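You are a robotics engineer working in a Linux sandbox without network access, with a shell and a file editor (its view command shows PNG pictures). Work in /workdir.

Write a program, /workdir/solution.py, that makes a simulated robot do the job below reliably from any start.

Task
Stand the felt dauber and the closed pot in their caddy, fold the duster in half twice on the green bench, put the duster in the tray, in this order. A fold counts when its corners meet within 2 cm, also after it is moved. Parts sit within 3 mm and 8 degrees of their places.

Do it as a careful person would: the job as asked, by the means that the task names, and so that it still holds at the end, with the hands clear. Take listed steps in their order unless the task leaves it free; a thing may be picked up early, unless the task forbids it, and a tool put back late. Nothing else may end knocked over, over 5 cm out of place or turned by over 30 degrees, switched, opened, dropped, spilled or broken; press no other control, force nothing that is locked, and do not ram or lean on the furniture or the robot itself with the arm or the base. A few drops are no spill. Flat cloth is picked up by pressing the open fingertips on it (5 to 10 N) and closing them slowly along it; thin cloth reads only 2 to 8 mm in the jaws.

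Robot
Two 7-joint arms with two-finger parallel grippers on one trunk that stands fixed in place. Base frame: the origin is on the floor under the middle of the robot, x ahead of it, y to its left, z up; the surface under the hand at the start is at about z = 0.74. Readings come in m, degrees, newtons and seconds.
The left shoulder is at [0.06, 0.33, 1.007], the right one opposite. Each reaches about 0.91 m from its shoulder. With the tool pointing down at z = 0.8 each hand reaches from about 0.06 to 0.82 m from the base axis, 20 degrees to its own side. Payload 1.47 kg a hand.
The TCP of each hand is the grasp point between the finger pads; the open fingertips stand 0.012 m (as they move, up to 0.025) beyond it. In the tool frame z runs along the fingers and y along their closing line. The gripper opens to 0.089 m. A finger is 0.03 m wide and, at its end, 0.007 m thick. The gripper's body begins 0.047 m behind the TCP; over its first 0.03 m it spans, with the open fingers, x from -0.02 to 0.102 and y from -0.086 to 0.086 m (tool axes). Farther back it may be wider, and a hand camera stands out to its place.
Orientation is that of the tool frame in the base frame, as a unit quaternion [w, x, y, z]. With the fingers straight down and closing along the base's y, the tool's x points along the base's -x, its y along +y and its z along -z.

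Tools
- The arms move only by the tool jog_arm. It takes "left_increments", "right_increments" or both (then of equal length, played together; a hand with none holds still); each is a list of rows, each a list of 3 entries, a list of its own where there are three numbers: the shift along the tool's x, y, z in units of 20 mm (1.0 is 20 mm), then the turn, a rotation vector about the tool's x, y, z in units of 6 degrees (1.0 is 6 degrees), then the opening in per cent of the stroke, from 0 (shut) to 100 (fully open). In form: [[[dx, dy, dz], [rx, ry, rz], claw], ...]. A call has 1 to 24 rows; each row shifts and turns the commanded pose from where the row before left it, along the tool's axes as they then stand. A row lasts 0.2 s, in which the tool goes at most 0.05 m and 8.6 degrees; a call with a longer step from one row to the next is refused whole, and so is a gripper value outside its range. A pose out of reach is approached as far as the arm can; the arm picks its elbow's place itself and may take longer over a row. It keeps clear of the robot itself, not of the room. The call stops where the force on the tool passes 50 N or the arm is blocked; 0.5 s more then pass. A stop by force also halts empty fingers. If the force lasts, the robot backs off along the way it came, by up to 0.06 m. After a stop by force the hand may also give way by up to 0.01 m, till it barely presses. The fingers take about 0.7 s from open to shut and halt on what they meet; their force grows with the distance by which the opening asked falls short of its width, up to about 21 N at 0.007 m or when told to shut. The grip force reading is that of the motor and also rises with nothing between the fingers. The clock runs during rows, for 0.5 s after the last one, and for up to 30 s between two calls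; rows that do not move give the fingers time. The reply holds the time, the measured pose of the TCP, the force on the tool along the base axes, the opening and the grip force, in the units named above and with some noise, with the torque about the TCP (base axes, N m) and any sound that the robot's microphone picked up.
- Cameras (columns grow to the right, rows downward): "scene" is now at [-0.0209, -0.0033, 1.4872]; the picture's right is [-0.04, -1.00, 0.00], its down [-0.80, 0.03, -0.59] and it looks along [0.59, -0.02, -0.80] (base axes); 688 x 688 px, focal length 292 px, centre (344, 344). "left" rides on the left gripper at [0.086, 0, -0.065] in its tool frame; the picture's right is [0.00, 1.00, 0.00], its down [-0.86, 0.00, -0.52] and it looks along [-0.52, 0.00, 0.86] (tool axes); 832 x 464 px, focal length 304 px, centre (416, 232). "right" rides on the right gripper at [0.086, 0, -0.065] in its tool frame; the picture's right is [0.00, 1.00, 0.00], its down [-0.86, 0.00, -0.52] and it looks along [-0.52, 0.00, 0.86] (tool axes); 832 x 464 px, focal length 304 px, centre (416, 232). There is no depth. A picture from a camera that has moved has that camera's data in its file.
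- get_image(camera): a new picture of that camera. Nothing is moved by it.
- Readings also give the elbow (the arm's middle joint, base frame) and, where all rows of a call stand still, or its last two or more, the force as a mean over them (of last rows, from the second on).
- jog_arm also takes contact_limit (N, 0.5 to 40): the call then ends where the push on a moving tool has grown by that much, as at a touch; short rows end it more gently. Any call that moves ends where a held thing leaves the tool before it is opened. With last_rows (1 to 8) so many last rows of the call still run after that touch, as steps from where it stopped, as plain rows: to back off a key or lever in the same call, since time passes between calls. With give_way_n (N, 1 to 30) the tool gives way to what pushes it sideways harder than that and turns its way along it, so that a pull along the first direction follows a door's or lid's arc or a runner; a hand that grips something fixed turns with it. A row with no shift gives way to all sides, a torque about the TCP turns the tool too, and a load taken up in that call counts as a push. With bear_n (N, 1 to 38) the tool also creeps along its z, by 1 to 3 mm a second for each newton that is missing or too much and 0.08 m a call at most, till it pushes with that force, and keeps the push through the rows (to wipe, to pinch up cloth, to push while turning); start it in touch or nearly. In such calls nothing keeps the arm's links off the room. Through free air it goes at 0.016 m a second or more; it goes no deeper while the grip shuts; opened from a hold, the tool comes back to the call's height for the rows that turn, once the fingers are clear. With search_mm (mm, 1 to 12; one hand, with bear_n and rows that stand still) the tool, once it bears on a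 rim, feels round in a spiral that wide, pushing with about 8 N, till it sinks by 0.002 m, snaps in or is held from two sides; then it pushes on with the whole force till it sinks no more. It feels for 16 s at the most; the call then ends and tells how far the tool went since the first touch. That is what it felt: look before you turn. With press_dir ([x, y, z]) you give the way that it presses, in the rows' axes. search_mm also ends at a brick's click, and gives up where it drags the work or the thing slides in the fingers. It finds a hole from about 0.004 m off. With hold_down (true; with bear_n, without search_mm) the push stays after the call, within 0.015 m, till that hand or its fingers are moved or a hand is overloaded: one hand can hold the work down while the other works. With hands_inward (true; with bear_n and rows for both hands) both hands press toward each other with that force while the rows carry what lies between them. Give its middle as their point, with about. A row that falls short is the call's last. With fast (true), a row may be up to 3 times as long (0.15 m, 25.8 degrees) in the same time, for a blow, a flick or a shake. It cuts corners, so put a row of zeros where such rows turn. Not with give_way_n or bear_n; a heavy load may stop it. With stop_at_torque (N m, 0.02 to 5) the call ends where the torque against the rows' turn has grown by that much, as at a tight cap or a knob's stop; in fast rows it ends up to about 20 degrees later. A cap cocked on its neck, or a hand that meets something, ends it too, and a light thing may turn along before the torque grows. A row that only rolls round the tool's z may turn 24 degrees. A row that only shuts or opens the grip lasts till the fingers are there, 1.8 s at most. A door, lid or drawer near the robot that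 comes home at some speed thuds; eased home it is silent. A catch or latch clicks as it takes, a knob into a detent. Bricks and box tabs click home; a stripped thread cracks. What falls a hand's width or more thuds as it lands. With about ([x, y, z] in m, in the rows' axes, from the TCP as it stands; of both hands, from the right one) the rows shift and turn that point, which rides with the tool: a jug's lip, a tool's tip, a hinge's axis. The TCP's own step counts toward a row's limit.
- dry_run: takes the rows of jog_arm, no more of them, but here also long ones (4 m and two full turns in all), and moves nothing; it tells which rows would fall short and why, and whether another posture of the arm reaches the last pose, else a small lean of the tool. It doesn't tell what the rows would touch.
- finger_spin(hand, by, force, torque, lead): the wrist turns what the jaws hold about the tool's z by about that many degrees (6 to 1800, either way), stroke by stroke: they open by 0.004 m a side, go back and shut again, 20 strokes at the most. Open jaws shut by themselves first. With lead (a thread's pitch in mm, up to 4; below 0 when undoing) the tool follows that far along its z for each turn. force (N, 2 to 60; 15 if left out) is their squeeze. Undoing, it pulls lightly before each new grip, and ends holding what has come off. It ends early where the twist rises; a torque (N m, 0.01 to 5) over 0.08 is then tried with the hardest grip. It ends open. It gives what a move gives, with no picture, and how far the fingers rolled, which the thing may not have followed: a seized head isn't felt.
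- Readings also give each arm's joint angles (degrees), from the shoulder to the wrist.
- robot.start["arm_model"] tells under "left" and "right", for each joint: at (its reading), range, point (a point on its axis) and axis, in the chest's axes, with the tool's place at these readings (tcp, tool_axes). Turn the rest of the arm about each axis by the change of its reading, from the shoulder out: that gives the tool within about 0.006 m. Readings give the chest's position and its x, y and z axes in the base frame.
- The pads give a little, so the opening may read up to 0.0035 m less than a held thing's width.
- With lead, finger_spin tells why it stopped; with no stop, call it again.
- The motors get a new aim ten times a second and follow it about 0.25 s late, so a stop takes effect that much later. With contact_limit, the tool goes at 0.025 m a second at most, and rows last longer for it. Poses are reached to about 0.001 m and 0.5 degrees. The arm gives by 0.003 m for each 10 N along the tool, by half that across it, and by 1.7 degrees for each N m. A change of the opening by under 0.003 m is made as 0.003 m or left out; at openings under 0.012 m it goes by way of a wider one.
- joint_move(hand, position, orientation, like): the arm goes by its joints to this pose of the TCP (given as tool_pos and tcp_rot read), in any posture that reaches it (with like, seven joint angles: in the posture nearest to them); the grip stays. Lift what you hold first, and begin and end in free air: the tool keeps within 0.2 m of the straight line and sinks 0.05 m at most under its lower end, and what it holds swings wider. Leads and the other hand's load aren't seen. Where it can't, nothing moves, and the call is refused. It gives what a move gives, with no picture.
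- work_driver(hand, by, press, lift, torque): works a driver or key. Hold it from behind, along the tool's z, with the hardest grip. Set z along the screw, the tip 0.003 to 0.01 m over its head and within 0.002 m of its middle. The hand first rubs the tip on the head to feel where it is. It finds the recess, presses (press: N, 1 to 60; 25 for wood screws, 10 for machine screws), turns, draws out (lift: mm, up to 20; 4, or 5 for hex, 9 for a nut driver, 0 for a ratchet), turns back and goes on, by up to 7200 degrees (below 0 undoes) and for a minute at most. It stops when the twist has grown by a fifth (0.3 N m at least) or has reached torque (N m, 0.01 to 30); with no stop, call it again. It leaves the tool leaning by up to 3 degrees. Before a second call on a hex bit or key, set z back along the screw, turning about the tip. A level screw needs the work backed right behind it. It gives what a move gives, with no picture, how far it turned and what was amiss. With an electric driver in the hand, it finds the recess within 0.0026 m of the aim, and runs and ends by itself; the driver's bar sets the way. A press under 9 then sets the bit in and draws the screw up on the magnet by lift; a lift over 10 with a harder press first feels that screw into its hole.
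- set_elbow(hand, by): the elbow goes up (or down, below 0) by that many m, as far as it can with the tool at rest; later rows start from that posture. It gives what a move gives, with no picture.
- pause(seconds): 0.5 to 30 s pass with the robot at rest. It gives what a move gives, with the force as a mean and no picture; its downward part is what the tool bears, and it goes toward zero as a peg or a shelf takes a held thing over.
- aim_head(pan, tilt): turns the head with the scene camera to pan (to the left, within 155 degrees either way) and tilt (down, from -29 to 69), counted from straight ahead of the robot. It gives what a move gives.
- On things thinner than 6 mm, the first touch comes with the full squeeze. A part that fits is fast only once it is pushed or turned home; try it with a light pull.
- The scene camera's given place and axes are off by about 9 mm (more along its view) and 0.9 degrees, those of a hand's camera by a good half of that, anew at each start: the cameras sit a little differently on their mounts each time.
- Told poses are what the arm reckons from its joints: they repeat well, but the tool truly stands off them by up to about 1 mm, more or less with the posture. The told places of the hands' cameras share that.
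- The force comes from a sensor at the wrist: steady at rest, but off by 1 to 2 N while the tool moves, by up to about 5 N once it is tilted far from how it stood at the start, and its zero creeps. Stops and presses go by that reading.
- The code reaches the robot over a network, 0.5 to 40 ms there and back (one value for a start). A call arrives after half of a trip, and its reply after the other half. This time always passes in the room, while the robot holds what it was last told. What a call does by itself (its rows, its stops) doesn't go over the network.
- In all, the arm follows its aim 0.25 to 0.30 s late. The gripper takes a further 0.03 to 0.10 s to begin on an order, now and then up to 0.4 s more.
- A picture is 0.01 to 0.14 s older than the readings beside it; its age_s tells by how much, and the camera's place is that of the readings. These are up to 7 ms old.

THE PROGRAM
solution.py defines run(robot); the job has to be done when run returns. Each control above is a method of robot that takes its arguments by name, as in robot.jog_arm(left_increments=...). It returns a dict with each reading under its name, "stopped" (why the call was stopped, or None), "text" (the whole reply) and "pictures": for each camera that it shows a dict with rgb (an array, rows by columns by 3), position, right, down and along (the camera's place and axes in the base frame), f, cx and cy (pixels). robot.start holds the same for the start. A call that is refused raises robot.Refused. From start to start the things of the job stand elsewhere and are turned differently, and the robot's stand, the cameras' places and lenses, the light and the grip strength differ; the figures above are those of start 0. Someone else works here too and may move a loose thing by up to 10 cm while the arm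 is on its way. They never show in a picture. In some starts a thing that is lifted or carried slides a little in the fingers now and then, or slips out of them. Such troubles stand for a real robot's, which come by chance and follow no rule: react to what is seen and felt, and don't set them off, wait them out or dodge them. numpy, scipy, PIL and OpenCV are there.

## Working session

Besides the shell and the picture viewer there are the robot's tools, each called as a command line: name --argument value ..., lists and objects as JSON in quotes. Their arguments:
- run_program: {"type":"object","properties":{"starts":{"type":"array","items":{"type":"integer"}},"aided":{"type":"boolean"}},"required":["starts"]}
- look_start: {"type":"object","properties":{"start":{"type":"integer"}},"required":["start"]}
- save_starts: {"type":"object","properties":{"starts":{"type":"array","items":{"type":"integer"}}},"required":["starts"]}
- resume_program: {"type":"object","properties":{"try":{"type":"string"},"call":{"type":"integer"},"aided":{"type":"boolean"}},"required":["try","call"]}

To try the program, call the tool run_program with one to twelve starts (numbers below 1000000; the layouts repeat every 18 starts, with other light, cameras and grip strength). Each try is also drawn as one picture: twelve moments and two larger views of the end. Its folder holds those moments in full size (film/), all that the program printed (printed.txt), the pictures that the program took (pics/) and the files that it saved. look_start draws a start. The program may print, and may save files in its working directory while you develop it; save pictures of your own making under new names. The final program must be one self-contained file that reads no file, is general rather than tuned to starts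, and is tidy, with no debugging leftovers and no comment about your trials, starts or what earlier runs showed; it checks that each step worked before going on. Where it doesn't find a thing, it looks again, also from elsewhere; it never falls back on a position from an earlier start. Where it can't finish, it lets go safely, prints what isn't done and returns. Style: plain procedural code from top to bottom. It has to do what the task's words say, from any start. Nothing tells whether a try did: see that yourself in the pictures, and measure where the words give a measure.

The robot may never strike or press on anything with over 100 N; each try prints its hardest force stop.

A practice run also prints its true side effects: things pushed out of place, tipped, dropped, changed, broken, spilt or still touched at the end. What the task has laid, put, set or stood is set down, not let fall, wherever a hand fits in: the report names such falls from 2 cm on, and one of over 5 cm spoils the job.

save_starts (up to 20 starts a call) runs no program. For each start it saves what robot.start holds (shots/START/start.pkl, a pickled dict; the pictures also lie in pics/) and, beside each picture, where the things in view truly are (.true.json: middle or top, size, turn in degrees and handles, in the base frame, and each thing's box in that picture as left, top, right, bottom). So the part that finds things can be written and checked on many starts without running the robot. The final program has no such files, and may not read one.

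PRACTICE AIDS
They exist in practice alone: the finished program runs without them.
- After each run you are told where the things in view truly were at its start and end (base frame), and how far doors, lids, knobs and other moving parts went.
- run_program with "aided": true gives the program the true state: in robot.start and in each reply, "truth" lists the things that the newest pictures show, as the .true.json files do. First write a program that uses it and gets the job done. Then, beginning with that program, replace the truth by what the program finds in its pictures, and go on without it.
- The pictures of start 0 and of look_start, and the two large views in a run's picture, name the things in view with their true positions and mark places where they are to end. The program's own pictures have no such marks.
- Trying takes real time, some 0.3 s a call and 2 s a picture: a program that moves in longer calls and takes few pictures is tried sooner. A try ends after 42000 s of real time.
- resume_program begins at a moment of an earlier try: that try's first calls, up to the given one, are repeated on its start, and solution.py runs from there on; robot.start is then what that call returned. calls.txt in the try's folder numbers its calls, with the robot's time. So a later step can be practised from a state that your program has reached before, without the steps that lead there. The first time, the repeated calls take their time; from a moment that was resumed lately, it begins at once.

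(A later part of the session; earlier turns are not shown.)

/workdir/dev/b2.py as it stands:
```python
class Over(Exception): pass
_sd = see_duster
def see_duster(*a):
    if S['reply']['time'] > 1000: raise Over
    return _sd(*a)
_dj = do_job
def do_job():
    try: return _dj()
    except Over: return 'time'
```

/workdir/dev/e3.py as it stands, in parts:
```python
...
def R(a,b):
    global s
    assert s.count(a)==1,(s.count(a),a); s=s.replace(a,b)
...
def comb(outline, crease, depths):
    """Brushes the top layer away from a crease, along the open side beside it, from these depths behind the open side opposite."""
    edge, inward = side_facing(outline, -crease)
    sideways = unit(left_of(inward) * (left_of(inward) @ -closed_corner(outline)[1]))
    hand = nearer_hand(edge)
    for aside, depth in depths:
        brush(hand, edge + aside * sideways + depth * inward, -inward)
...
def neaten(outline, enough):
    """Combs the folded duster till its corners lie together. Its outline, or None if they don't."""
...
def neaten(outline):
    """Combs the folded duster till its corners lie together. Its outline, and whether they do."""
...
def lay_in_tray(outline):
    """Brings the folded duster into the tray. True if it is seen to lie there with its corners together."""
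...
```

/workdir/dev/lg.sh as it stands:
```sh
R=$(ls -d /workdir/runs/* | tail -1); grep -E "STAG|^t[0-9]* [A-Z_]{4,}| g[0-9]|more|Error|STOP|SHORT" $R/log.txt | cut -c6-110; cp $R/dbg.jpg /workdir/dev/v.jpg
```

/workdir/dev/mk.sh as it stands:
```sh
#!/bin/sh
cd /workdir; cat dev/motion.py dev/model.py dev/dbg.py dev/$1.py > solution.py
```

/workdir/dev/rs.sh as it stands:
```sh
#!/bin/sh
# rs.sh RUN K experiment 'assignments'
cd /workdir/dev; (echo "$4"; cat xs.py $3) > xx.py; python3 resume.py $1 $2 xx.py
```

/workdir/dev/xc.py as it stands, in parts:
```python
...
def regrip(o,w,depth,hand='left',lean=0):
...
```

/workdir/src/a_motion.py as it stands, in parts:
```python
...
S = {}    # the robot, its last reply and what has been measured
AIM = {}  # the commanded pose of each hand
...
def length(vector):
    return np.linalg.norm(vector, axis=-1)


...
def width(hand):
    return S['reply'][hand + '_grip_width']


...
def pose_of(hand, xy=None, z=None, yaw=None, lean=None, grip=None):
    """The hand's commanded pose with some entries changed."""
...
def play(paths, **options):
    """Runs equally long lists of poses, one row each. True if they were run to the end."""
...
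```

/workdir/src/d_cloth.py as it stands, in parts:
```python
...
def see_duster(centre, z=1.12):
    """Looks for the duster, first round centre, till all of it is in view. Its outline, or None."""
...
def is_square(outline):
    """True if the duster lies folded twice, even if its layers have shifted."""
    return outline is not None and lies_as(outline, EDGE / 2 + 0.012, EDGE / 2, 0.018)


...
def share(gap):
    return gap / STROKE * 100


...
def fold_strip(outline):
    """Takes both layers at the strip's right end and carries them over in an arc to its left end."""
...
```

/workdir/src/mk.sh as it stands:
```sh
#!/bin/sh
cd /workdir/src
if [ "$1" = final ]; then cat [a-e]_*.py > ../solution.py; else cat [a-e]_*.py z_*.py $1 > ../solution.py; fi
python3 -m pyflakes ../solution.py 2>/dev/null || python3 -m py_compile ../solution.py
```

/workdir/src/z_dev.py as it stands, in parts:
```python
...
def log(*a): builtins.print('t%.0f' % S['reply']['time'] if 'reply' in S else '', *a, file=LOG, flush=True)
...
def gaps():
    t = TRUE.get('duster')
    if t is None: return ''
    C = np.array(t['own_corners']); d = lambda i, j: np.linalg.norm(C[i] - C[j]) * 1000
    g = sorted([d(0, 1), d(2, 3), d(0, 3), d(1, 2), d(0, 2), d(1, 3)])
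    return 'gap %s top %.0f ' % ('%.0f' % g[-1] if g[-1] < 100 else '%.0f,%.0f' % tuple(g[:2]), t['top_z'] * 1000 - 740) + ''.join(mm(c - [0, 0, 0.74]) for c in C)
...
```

```bash
cd /workdir/src; cat a_motion.py
```

```text
"""Stands the dauber and the closed pot in their caddy, folds the duster twice and lays it in the tray.

A pose is [x, y, z, yaw, lean x, lean y, opening]: the TCP in metres, the turn of the hand about the upright
and the lean of its fingertips in degrees, and the opening in per cent.
"""
import cv2
import numpy as np
from scipy.ndimage import gaussian_filter1d, minimum_filter1d
from scipy.optimize import least_squares
from scipy.spatial.transform import Rotation as Rot

BENCH = 0.74     # height of the bench
TIP = 0.025      # from the TCP to the tips of the shut fingers
STROKE = 0.0888  # full opening of the fingers
SIDE = {'left': 1, 'right': -1}
OTHER = {'left': 'right', 'right': 'left'}
S = {}    # the robot, its last reply and what has been measured
AIM = {}  # the commanded pose of each hand
AT = {}   # where each rigid thing was last seen


def heading(degrees):
    return np.array([np.cos(np.radians(degrees)), np.sin(np.radians(degrees))])


def bearing(vector):
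    return np.degrees(np.arctan2(vector[1], vector[0]))


def length(vector):
    return np.linalg.norm(vector, axis=-1)


def unit(vector):
    return vector / max(length(vector), 1e-9)


def left_of(vector):
    return np.array([-vector[1], vector[0]])


def nearest(angle, wanted, period=360):
    return wanted + (angle - wanted + period / 2) % period - period / 2


# ---------------------------------------------------------------- moving

def pos(hand):
    return np.array(S['reply'][hand + '_tool_pos'], float)


def width(hand):
    return S['reply'][hand + '_grip_width']


def load(hand):
    """The force and the torque on the tool."""
    return np.array([S['reply'][hand + '_force'], S['reply'][hand + '_torque']])


def frame(pose):
    """The tool's axes in a pose."""
    lean = Rot.from_rotvec(np.radians([pose[5], -pose[4], 0]))
    return (lean * Rot.from_euler('z', pose[3], degrees=True)).as_matrix() @ np.diag([-1., 1, -1])


def measured(hand):
    """The pose that the readings tell."""
    w, x, y, z = S['reply'][hand + '_tcp_rot']
    axes = Rot.from_quat([x, y, z, w]).as_matrix()
    lean = np.degrees(np.arccos(np.clip(-axes[2, 2], -1, 1))) * unit(axes[:2, 2])
    upright = Rot.from_rotvec(np.radians([-lean[1], lean[0], 0])).as_matrix() @ axes
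    return np.r_[pos(hand), nearest(bearing(-upright[:, 0]), AIM[hand][3]), lean, AIM[hand][6]]


def pose_of(hand, xy=None, z=None, yaw=None, lean=None, grip=None):
    """The hand's commanded pose with some entries changed."""
    pose = AIM[hand].copy()
    for value, entry in ((xy, slice(0, 2)), (z, 2), (yaw, 3), (lean, slice(4, 6)), (grip, 6)):
        if value is not None:
            pose[entry] = value
    return pose


def shoulder(hand):
    return S['chest'] + S['model'][hand]['point'][0]


def wrist_ray(hand, pose):
    return pose[:3] - 0.247 * frame(pose)[:, 2] - shoulder(hand)


def in_reach(hand, pose):
    return 0.235 < length(wrist_ray(hand, pose)) < 0.705


def leaned(hand, pose, line=None):
    """The pose with as much added lean as brings it within reach; if a line is given, along that line only."""
    pose, away = pose.copy(), unit((pose[:3] - shoulder(hand))[:2])
    if line is not None:
        away = line * np.sign(line @ away)
    while not in_reach(hand, pose) and length(pose[4:6]) < 45:
        pose[4:6] += away * np.sign(length(wrist_ray(hand, pose)) - 0.5)
    return pose


def forward(hand, joints):
    """Elbow, TCP and tool axes at these joint angles."""
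    model = S['model'][hand]
    turns = Rot.from_rotvec(np.array(model['axis']) * np.radians(joints - model['at'])[:, None]).as_matrix()
    axes, shift, points = np.eye(3), S['chest'], []
    for turn, point in zip(turns, np.array(model['point'])):
        points.append(axes @ point + shift)
        shift = shift + axes @ (point - turn @ point)
        axes = axes @ turn
    return points[3], axes @ model['tcp'] + shift, axes @ np.array(model['tool_axes']).T


def posture(hand, pose):
    """Joint angles that reach the pose with the elbow swung outward, or None."""
    side, wanted, ray = SIDE[hand], frame(pose), unit(wrist_ray(hand, pose))
    outward = unit(side * np.cross([0, 0, 1], ray))
    normal = heading(-30) @ [outward, side * np.cross(ray, outward)]

    def miss(joints):
        elbow, tcp, axes = forward(hand, joints)
        return np.r_[tcp - pose[:3], 0.3 * Rot.from_matrix(wanted.T @ axes).as_rotvec(), 0.05 * (elbow - shoulder(hand)) @ normal]

    limits = np.array(S['model'][hand]['range']) + [6, -6]
    limits[1, 0] = 0
    guess = [-side * bearing(ray) - 60, 40, 70, 120, -35, 55, side * (pose[3] - bearing(ray)) - 155]
    solved = least_squares(miss, np.clip(guess, limits[:, 0] + 1, limits[:, 1] - 1), bounds=limits.T, x_scale=50, max_nfev=60)
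    return solved.x if length(solved.fun[:6]) < 0.001 else None


def swing(hand, pose):
    """Moves by the joints into a roomy posture. True if that was possible."""
    joints = posture(hand, pose)
    if joints is None:
        return False
    x, y, z, w = Rot.from_matrix(frame(pose)).as_quat()
    try:
        S['reply'] = S['robot'].joint_move(hand=hand, position=pose[:3].tolist(), orientation=[w, x, y, z], like=joints.tolist())
    except S['robot'].Refused:
        return False
    AIM[hand] = np.r_[pose[:6], AIM[hand][6]]
    if S['reply']['stopped']:
        AIM[hand] = measured(hand)
    return not S['reply']['stopped']


def play(paths, **options):
    """Runs equally long lists of poses, one row each. True if they were run to the end."""
    for first in range(0, len(next(iter(paths.values()))), 24):
        rows = {hand + '_increments': [] for hand in paths}
        for hand, poses in paths.items():
            for pose in poses[first:first + 24]:
                back = frame(AIM[hand]).T
                shift = back @ (pose[:3] - AIM[hand][:3]) / 0.02
                turn = np.degrees(Rot.from_matrix(back @ frame(pose)).as_rotvec()) / 6
                rows[hand + '_increments'].append([shift.tolist(), turn.tolist(), float(np.clip(pose[6], 0, 100))])
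                AIM[hand] = pose
        S['reply'] = S['robot'].jog_arm(**rows, **options)
        cut = S['reply']['stopped'] or 'out of reach' in S['reply']['text']
        for hand in paths:
            if cut or 'bear_n' in options or length(pos(hand) - AIM[hand][:3]) > 0.015:
                AIM[hand] = measured(hand)
        if cut:
            return False
    return True


def travel(ways, step=0.035, rest=0, **options):
    """Takes one hand, or both in step, through their lists of poses."""
    paths = {hand: [AIM[hand]] for hand in ways}
    for goals in zip(*ways.values()):
        changes = [goal - paths[hand][-1] for hand, goal in zip(ways, goals)]
        count = max(max(length(d[:3]) / step, (abs(d[3]) + length(d[4:6])) / 8, 1) for d in changes)
        for hand, goal in zip(ways, goals):
            paths[hand] += list(np.linspace(paths[hand][-1], goal, int(np.ceil(count - 1e-6)) + 1)[1:])
    return play({hand: path[1:] + [path[-1]] * rest for hand, path in paths.items()}, **options)


def move(hand, xy=None, z=None, yaw=None, lean=None, grip=None, **options):
    return travel({hand: [pose_of(hand, xy, z, yaw, lean, grip)]}, **options)


def rise(hand, z):
    """Lifts a hand that is lower than z. A stop that letting go has caused is passed over."""
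    for _ in range(2):
        if AIM[hand][2] < z - 0.005:
            travel({hand: [leaned(hand, pose_of(hand, z=z))]})


def hover(hand, xy, z, yaw, grip=None, lean=(0, 0)):
    """Takes an empty hand over everything on the bench to a pose. True if it got there."""
    goal = leaned(hand, pose_of(hand, xy, z, yaw, lean, grip))
    far = length(goal[:2] - AIM[hand][:2]) > 0.2 or abs(yaw - AIM[hand][3]) > 40
    level = max(z, 0.98 if far else 0.85)
    rise(hand, level)
    above = leaned(hand, pose_of(hand, xy, level, yaw, lean, grip))
    if far:
        swing(hand, above)
    return travel({hand: [above, goal]}) or travel({hand: [above, goal]})


def park(hand):
    """Takes a hand out of the other one's way, sideways at first where the two are close."""
    spot, gap = np.array([0.42, SIDE[hand] * 0.56]), (AIM[hand] - AIM[OTHER[hand]])[:2]
    if length(AIM[hand][:2] - spot) > 0.02:
        if length(gap) < 0.26:
            travel({hand: [leaned(hand, pose_of(hand, AIM[OTHER[hand]][:2] + 0.28 * unit(gap), max(AIM[hand][2], 0.88)))]})
        hover(hand, spot, 1.06, 270 if hand == 'left' else -150, 100)
```

```bash
cd /workdir/src; head -8 ../dev/e3.py > ../dev/eh.py; cat ../dev/eh.py - > ../dev/e4.py <<'EOF'
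R('''def brush(hand''','''def regrip(hand, inward):
    """Eases a bulging grip open and shuts it again, so that the lower layer comes between the fingers too."""
    spot = AIM[hand][:2]
    play({hand: [pose_of(hand, spot - 0.008 * inward, grip=share(0.024))] * 3}, bear_n=10)
    play({hand: [pose_of(hand, spot, grip=0)] * 5}, bear_n=4)


def brush(hand''')
R('''        return
    radius =''','''        return
    if width('left') > 0.008:
        regrip('left', way)
    radius =''')
open('d_cloth.py','w').write(s)
EOF
python3 ../dev/e4.py; cat > ../dev/x49.py <<'EOF'
def experiment():
    o=see_duster(S['patch']); fold_strip(o); o=see_duster(S['patch']+[-0.06,0.08],0.97); log(' g0',gaps())
    if is_square(o):
        comb(o, S['crease'], ((0, 0.095), (0.05, 0.087))); o=see_duster(o.mean(0),0.97); o,neat=neaten(o); log('more',neat)
        if neat: lay_in_tray(o)
EOF
cd ../dev; sh rs.sh 118_start127 5 x49.py "MODE=1"
```

```text
['192 351.8 s get_image\n']
```

resume_program --try "118_start127" --call 192 --aided true

```text
start 127: the program ran to its end; ended at 599 s after 151 calls; force stops 0; side effects: none; picture: runs/130_start127/film.png
truly, at the start (base frame, m): caddy middle [0.397, -0.249, 0.748], turned -96.0 degrees; turned pot middle [0.304, -0.087, 0.759], turned -106.0 degrees; turned lid middle [0.295, -0.236, 0.756], turned -151.0 degrees; felt dauber middle [0.398, -0.358, 0.767], turned 32.0 degrees; duster middle [0.403, 0.031, 0.756], its own corners [[0.436, 0.053, 0.741], [0.491, -0.007, 0.764], [0.294, -0.011, 0.741], [0.383, 0.107, 0.741]], 26% lying open; green bench top [0.59, -0.37, 0.74], turned -180.0 degrees; tray top [0.581, -0.246, 0.745], turned -82.0 degrees; maple pillar middle [0.362, -0.423, 0.822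], turned -90.0 degrees; maple pillar middle [0.362, -0.471, 0.822], turned -90.0 degrees; maple pillar middle [0.362, -0.519, 0.822], turned -90.0 degrees; vane wheel middle [0.528, -0.48, 0.763], turned -90.0 degrees; red candle middle [0.308, -0.423, 0.78], turned -90.0 degrees; maple pillar middle [0.362, -0.567, 0.822], turned -90.0 degrees; red candle middle [0.308, -0.471, 0.78], turned -90.0 degrees; tray middle [0.581, -0.246, 0.755], turned -82.0 degrees; pillar rack middle [0.335, -0.495, 0.752], turned -90.0 degrees
truly, at the end (base frame, m): caddy middle [0.398, -0.249, 0.748], turned -96.0 degrees; turned pot middle [0.401, -0.221, 0.763], turned -111.0 degrees; turned lid middle [0.402, -0.22, 0.79], turned -148.0 degrees; felt dauber middle [0.394, -0.291, 0.771], turned 32.0 degrees; duster middle [0.59, -0.241, 0.748], its own corners [[0.655, -0.169, 0.748], [0.649, -0.155, 0.746], [0.647, -0.158, 0.747], [0.651, -0.152, 0.747]], 26% lying open; green bench top [0.59, -0.37, 0.74], turned -180.0 degrees; tray top [0.581, -0.246, 0.745], turned -82.0 degrees; tray middle [0.581, -0.246, 0.755], turned -82.0 degrees; postal carton back wall middle [0.43, 0.6, 0.751], turned to 178.0 degrees (shut 90.0, open 0.0); postal carton back bottom flap middle [0.341, 0.6, 0.751], turned to 0.0 degrees (shut 90.0, open 0.0); postal carton back top flap middle [0.519, 0.6, 0.751], turned to 0.0 degrees (shut 90.0, open 0.0); red tape gun middle [0.454, 0.4, 0.769], turned 0.0 degrees; vane wheel middle [0.528, -0.48, 0.763], turned -90.0 degrees; postal carton front bottom flap middle [0.341, 0.75, 0.742], turned to 0.0 degrees (shut 90.0, open 0.0); postal carton left wall middle [0.43, 0.78, 0.748], turned to 2.0 degrees (shut 90.0, open 0.0); postal carton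 left bottom flap middle [0.345, 0.78, 0.748], turned to 0.0 degrees (shut 90.0, open 0.0)
truly, parts that move: postal carton back wall turns from 90 (shut) to 0 (open) degrees: 178 at the start, 178 to 178 on the way, 178 at the end; postal carton back bottom flap turns from 90 (shut) to 0 (open) degrees: 0 at the start, 0 to 0 on the way, 0 at the end; postal carton back top flap turns from 90 (shut) to 0 (open) degrees: 0 at the start, 0 to 0 on the way, 0 at the end; postal carton front bottom flap turns from 90 (shut) to 0 (open) degrees: 0 at the start, 0 to 0 on the way, 0 at the end; postal carton left wall turns from 90 (shut) to 0 (open) degrees: 2 at the start, 2 to 2 on the way, 2 at the end; postal carton left bottom flap turns from 90 (shut) to 0 (open) degrees: 0 at the start, 0 to 0 on the way, 0 at the end; postal carton left top flap turns from 90 (shut) to 0 (open) degrees: 0 at the start, 0 to 0 on the way, 0 at the end
```

```bash
cd /workdir/dev; sh lg.sh
```

```text
FOLD_STRIP  
 g0 gap 91 top 27 (471 123 19)(474 212 1)(474 211 2)(473 129 17)
COMB  gap 26
STAG 25 (-11 23) gap 26
COMB  gap 22
STAG 21 (-10 19) gap 22
COMB  gap 12
STAG 12 (-7 10) gap 12
more True
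SLIDE  
DRAW_IN  
SLIDE  
STAG 20 (-4 19) gap 23
COMB  gap 17
STAG 14 (-3 14) gap 17
LAY_IN_TRAY True 
```

View /workdir/dev/v.jpg

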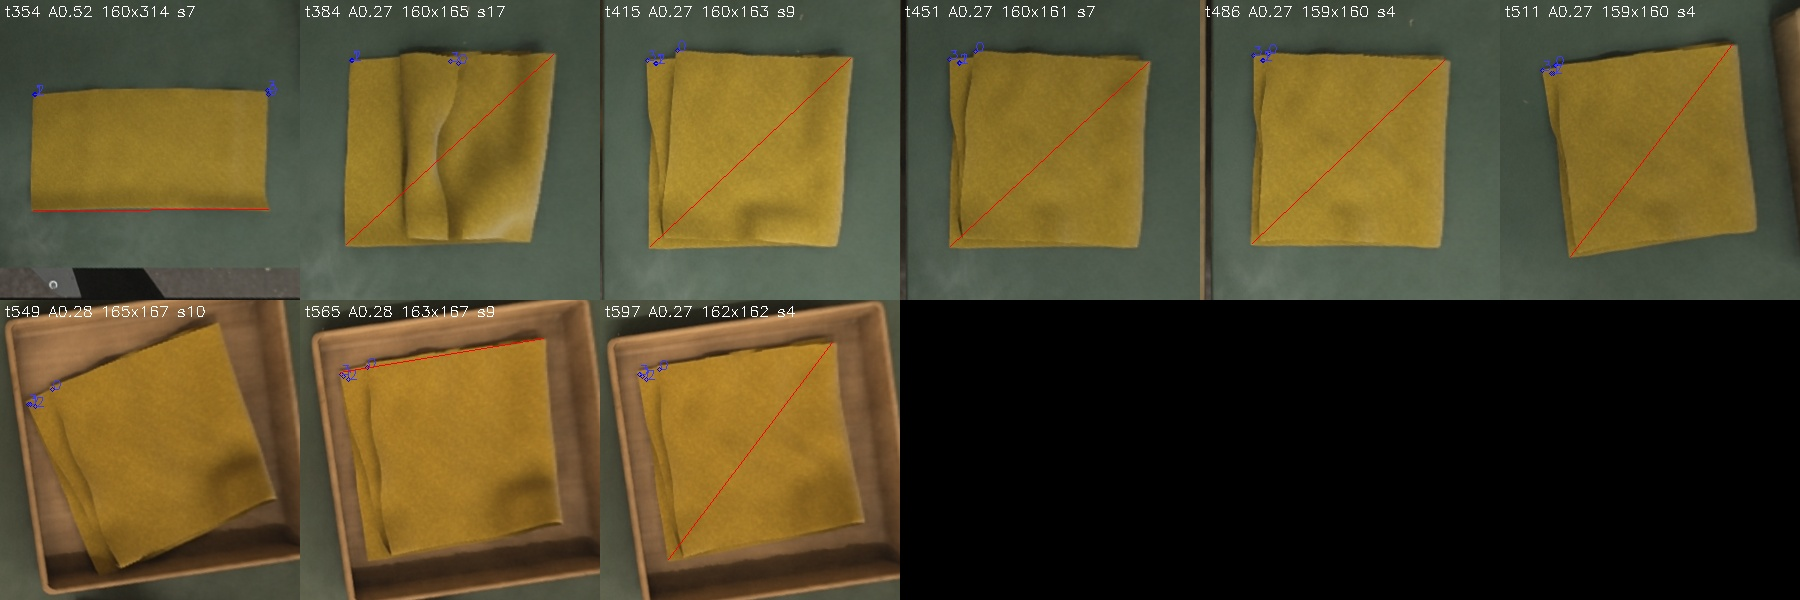

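```bash
cd /workdir/src; cat ../dev/eh.py - > ../dev/e5.py <<'EOF'
R('''    for enough in (0.013, 0.015, 0.0165, 0.0165):''','''    for combed, enough in enumerate((0.013, 0.015, 0.0165, 0.0165, 0.0165)):''')
R('''        if not enough < length(gap) < 0.06:''','''        if combed == 4 or not enough < length(gap) < 0.06:''')
open('d_cloth.py','w').write(s)
EOF
python3 ../dev/e5.py; sed -i 's/> 1000/> 1300/' ../dev/b2.py; sh mk.sh ../dev/b2.py; cp -r ../src ../src_bak8
```

```text
(no output)
```

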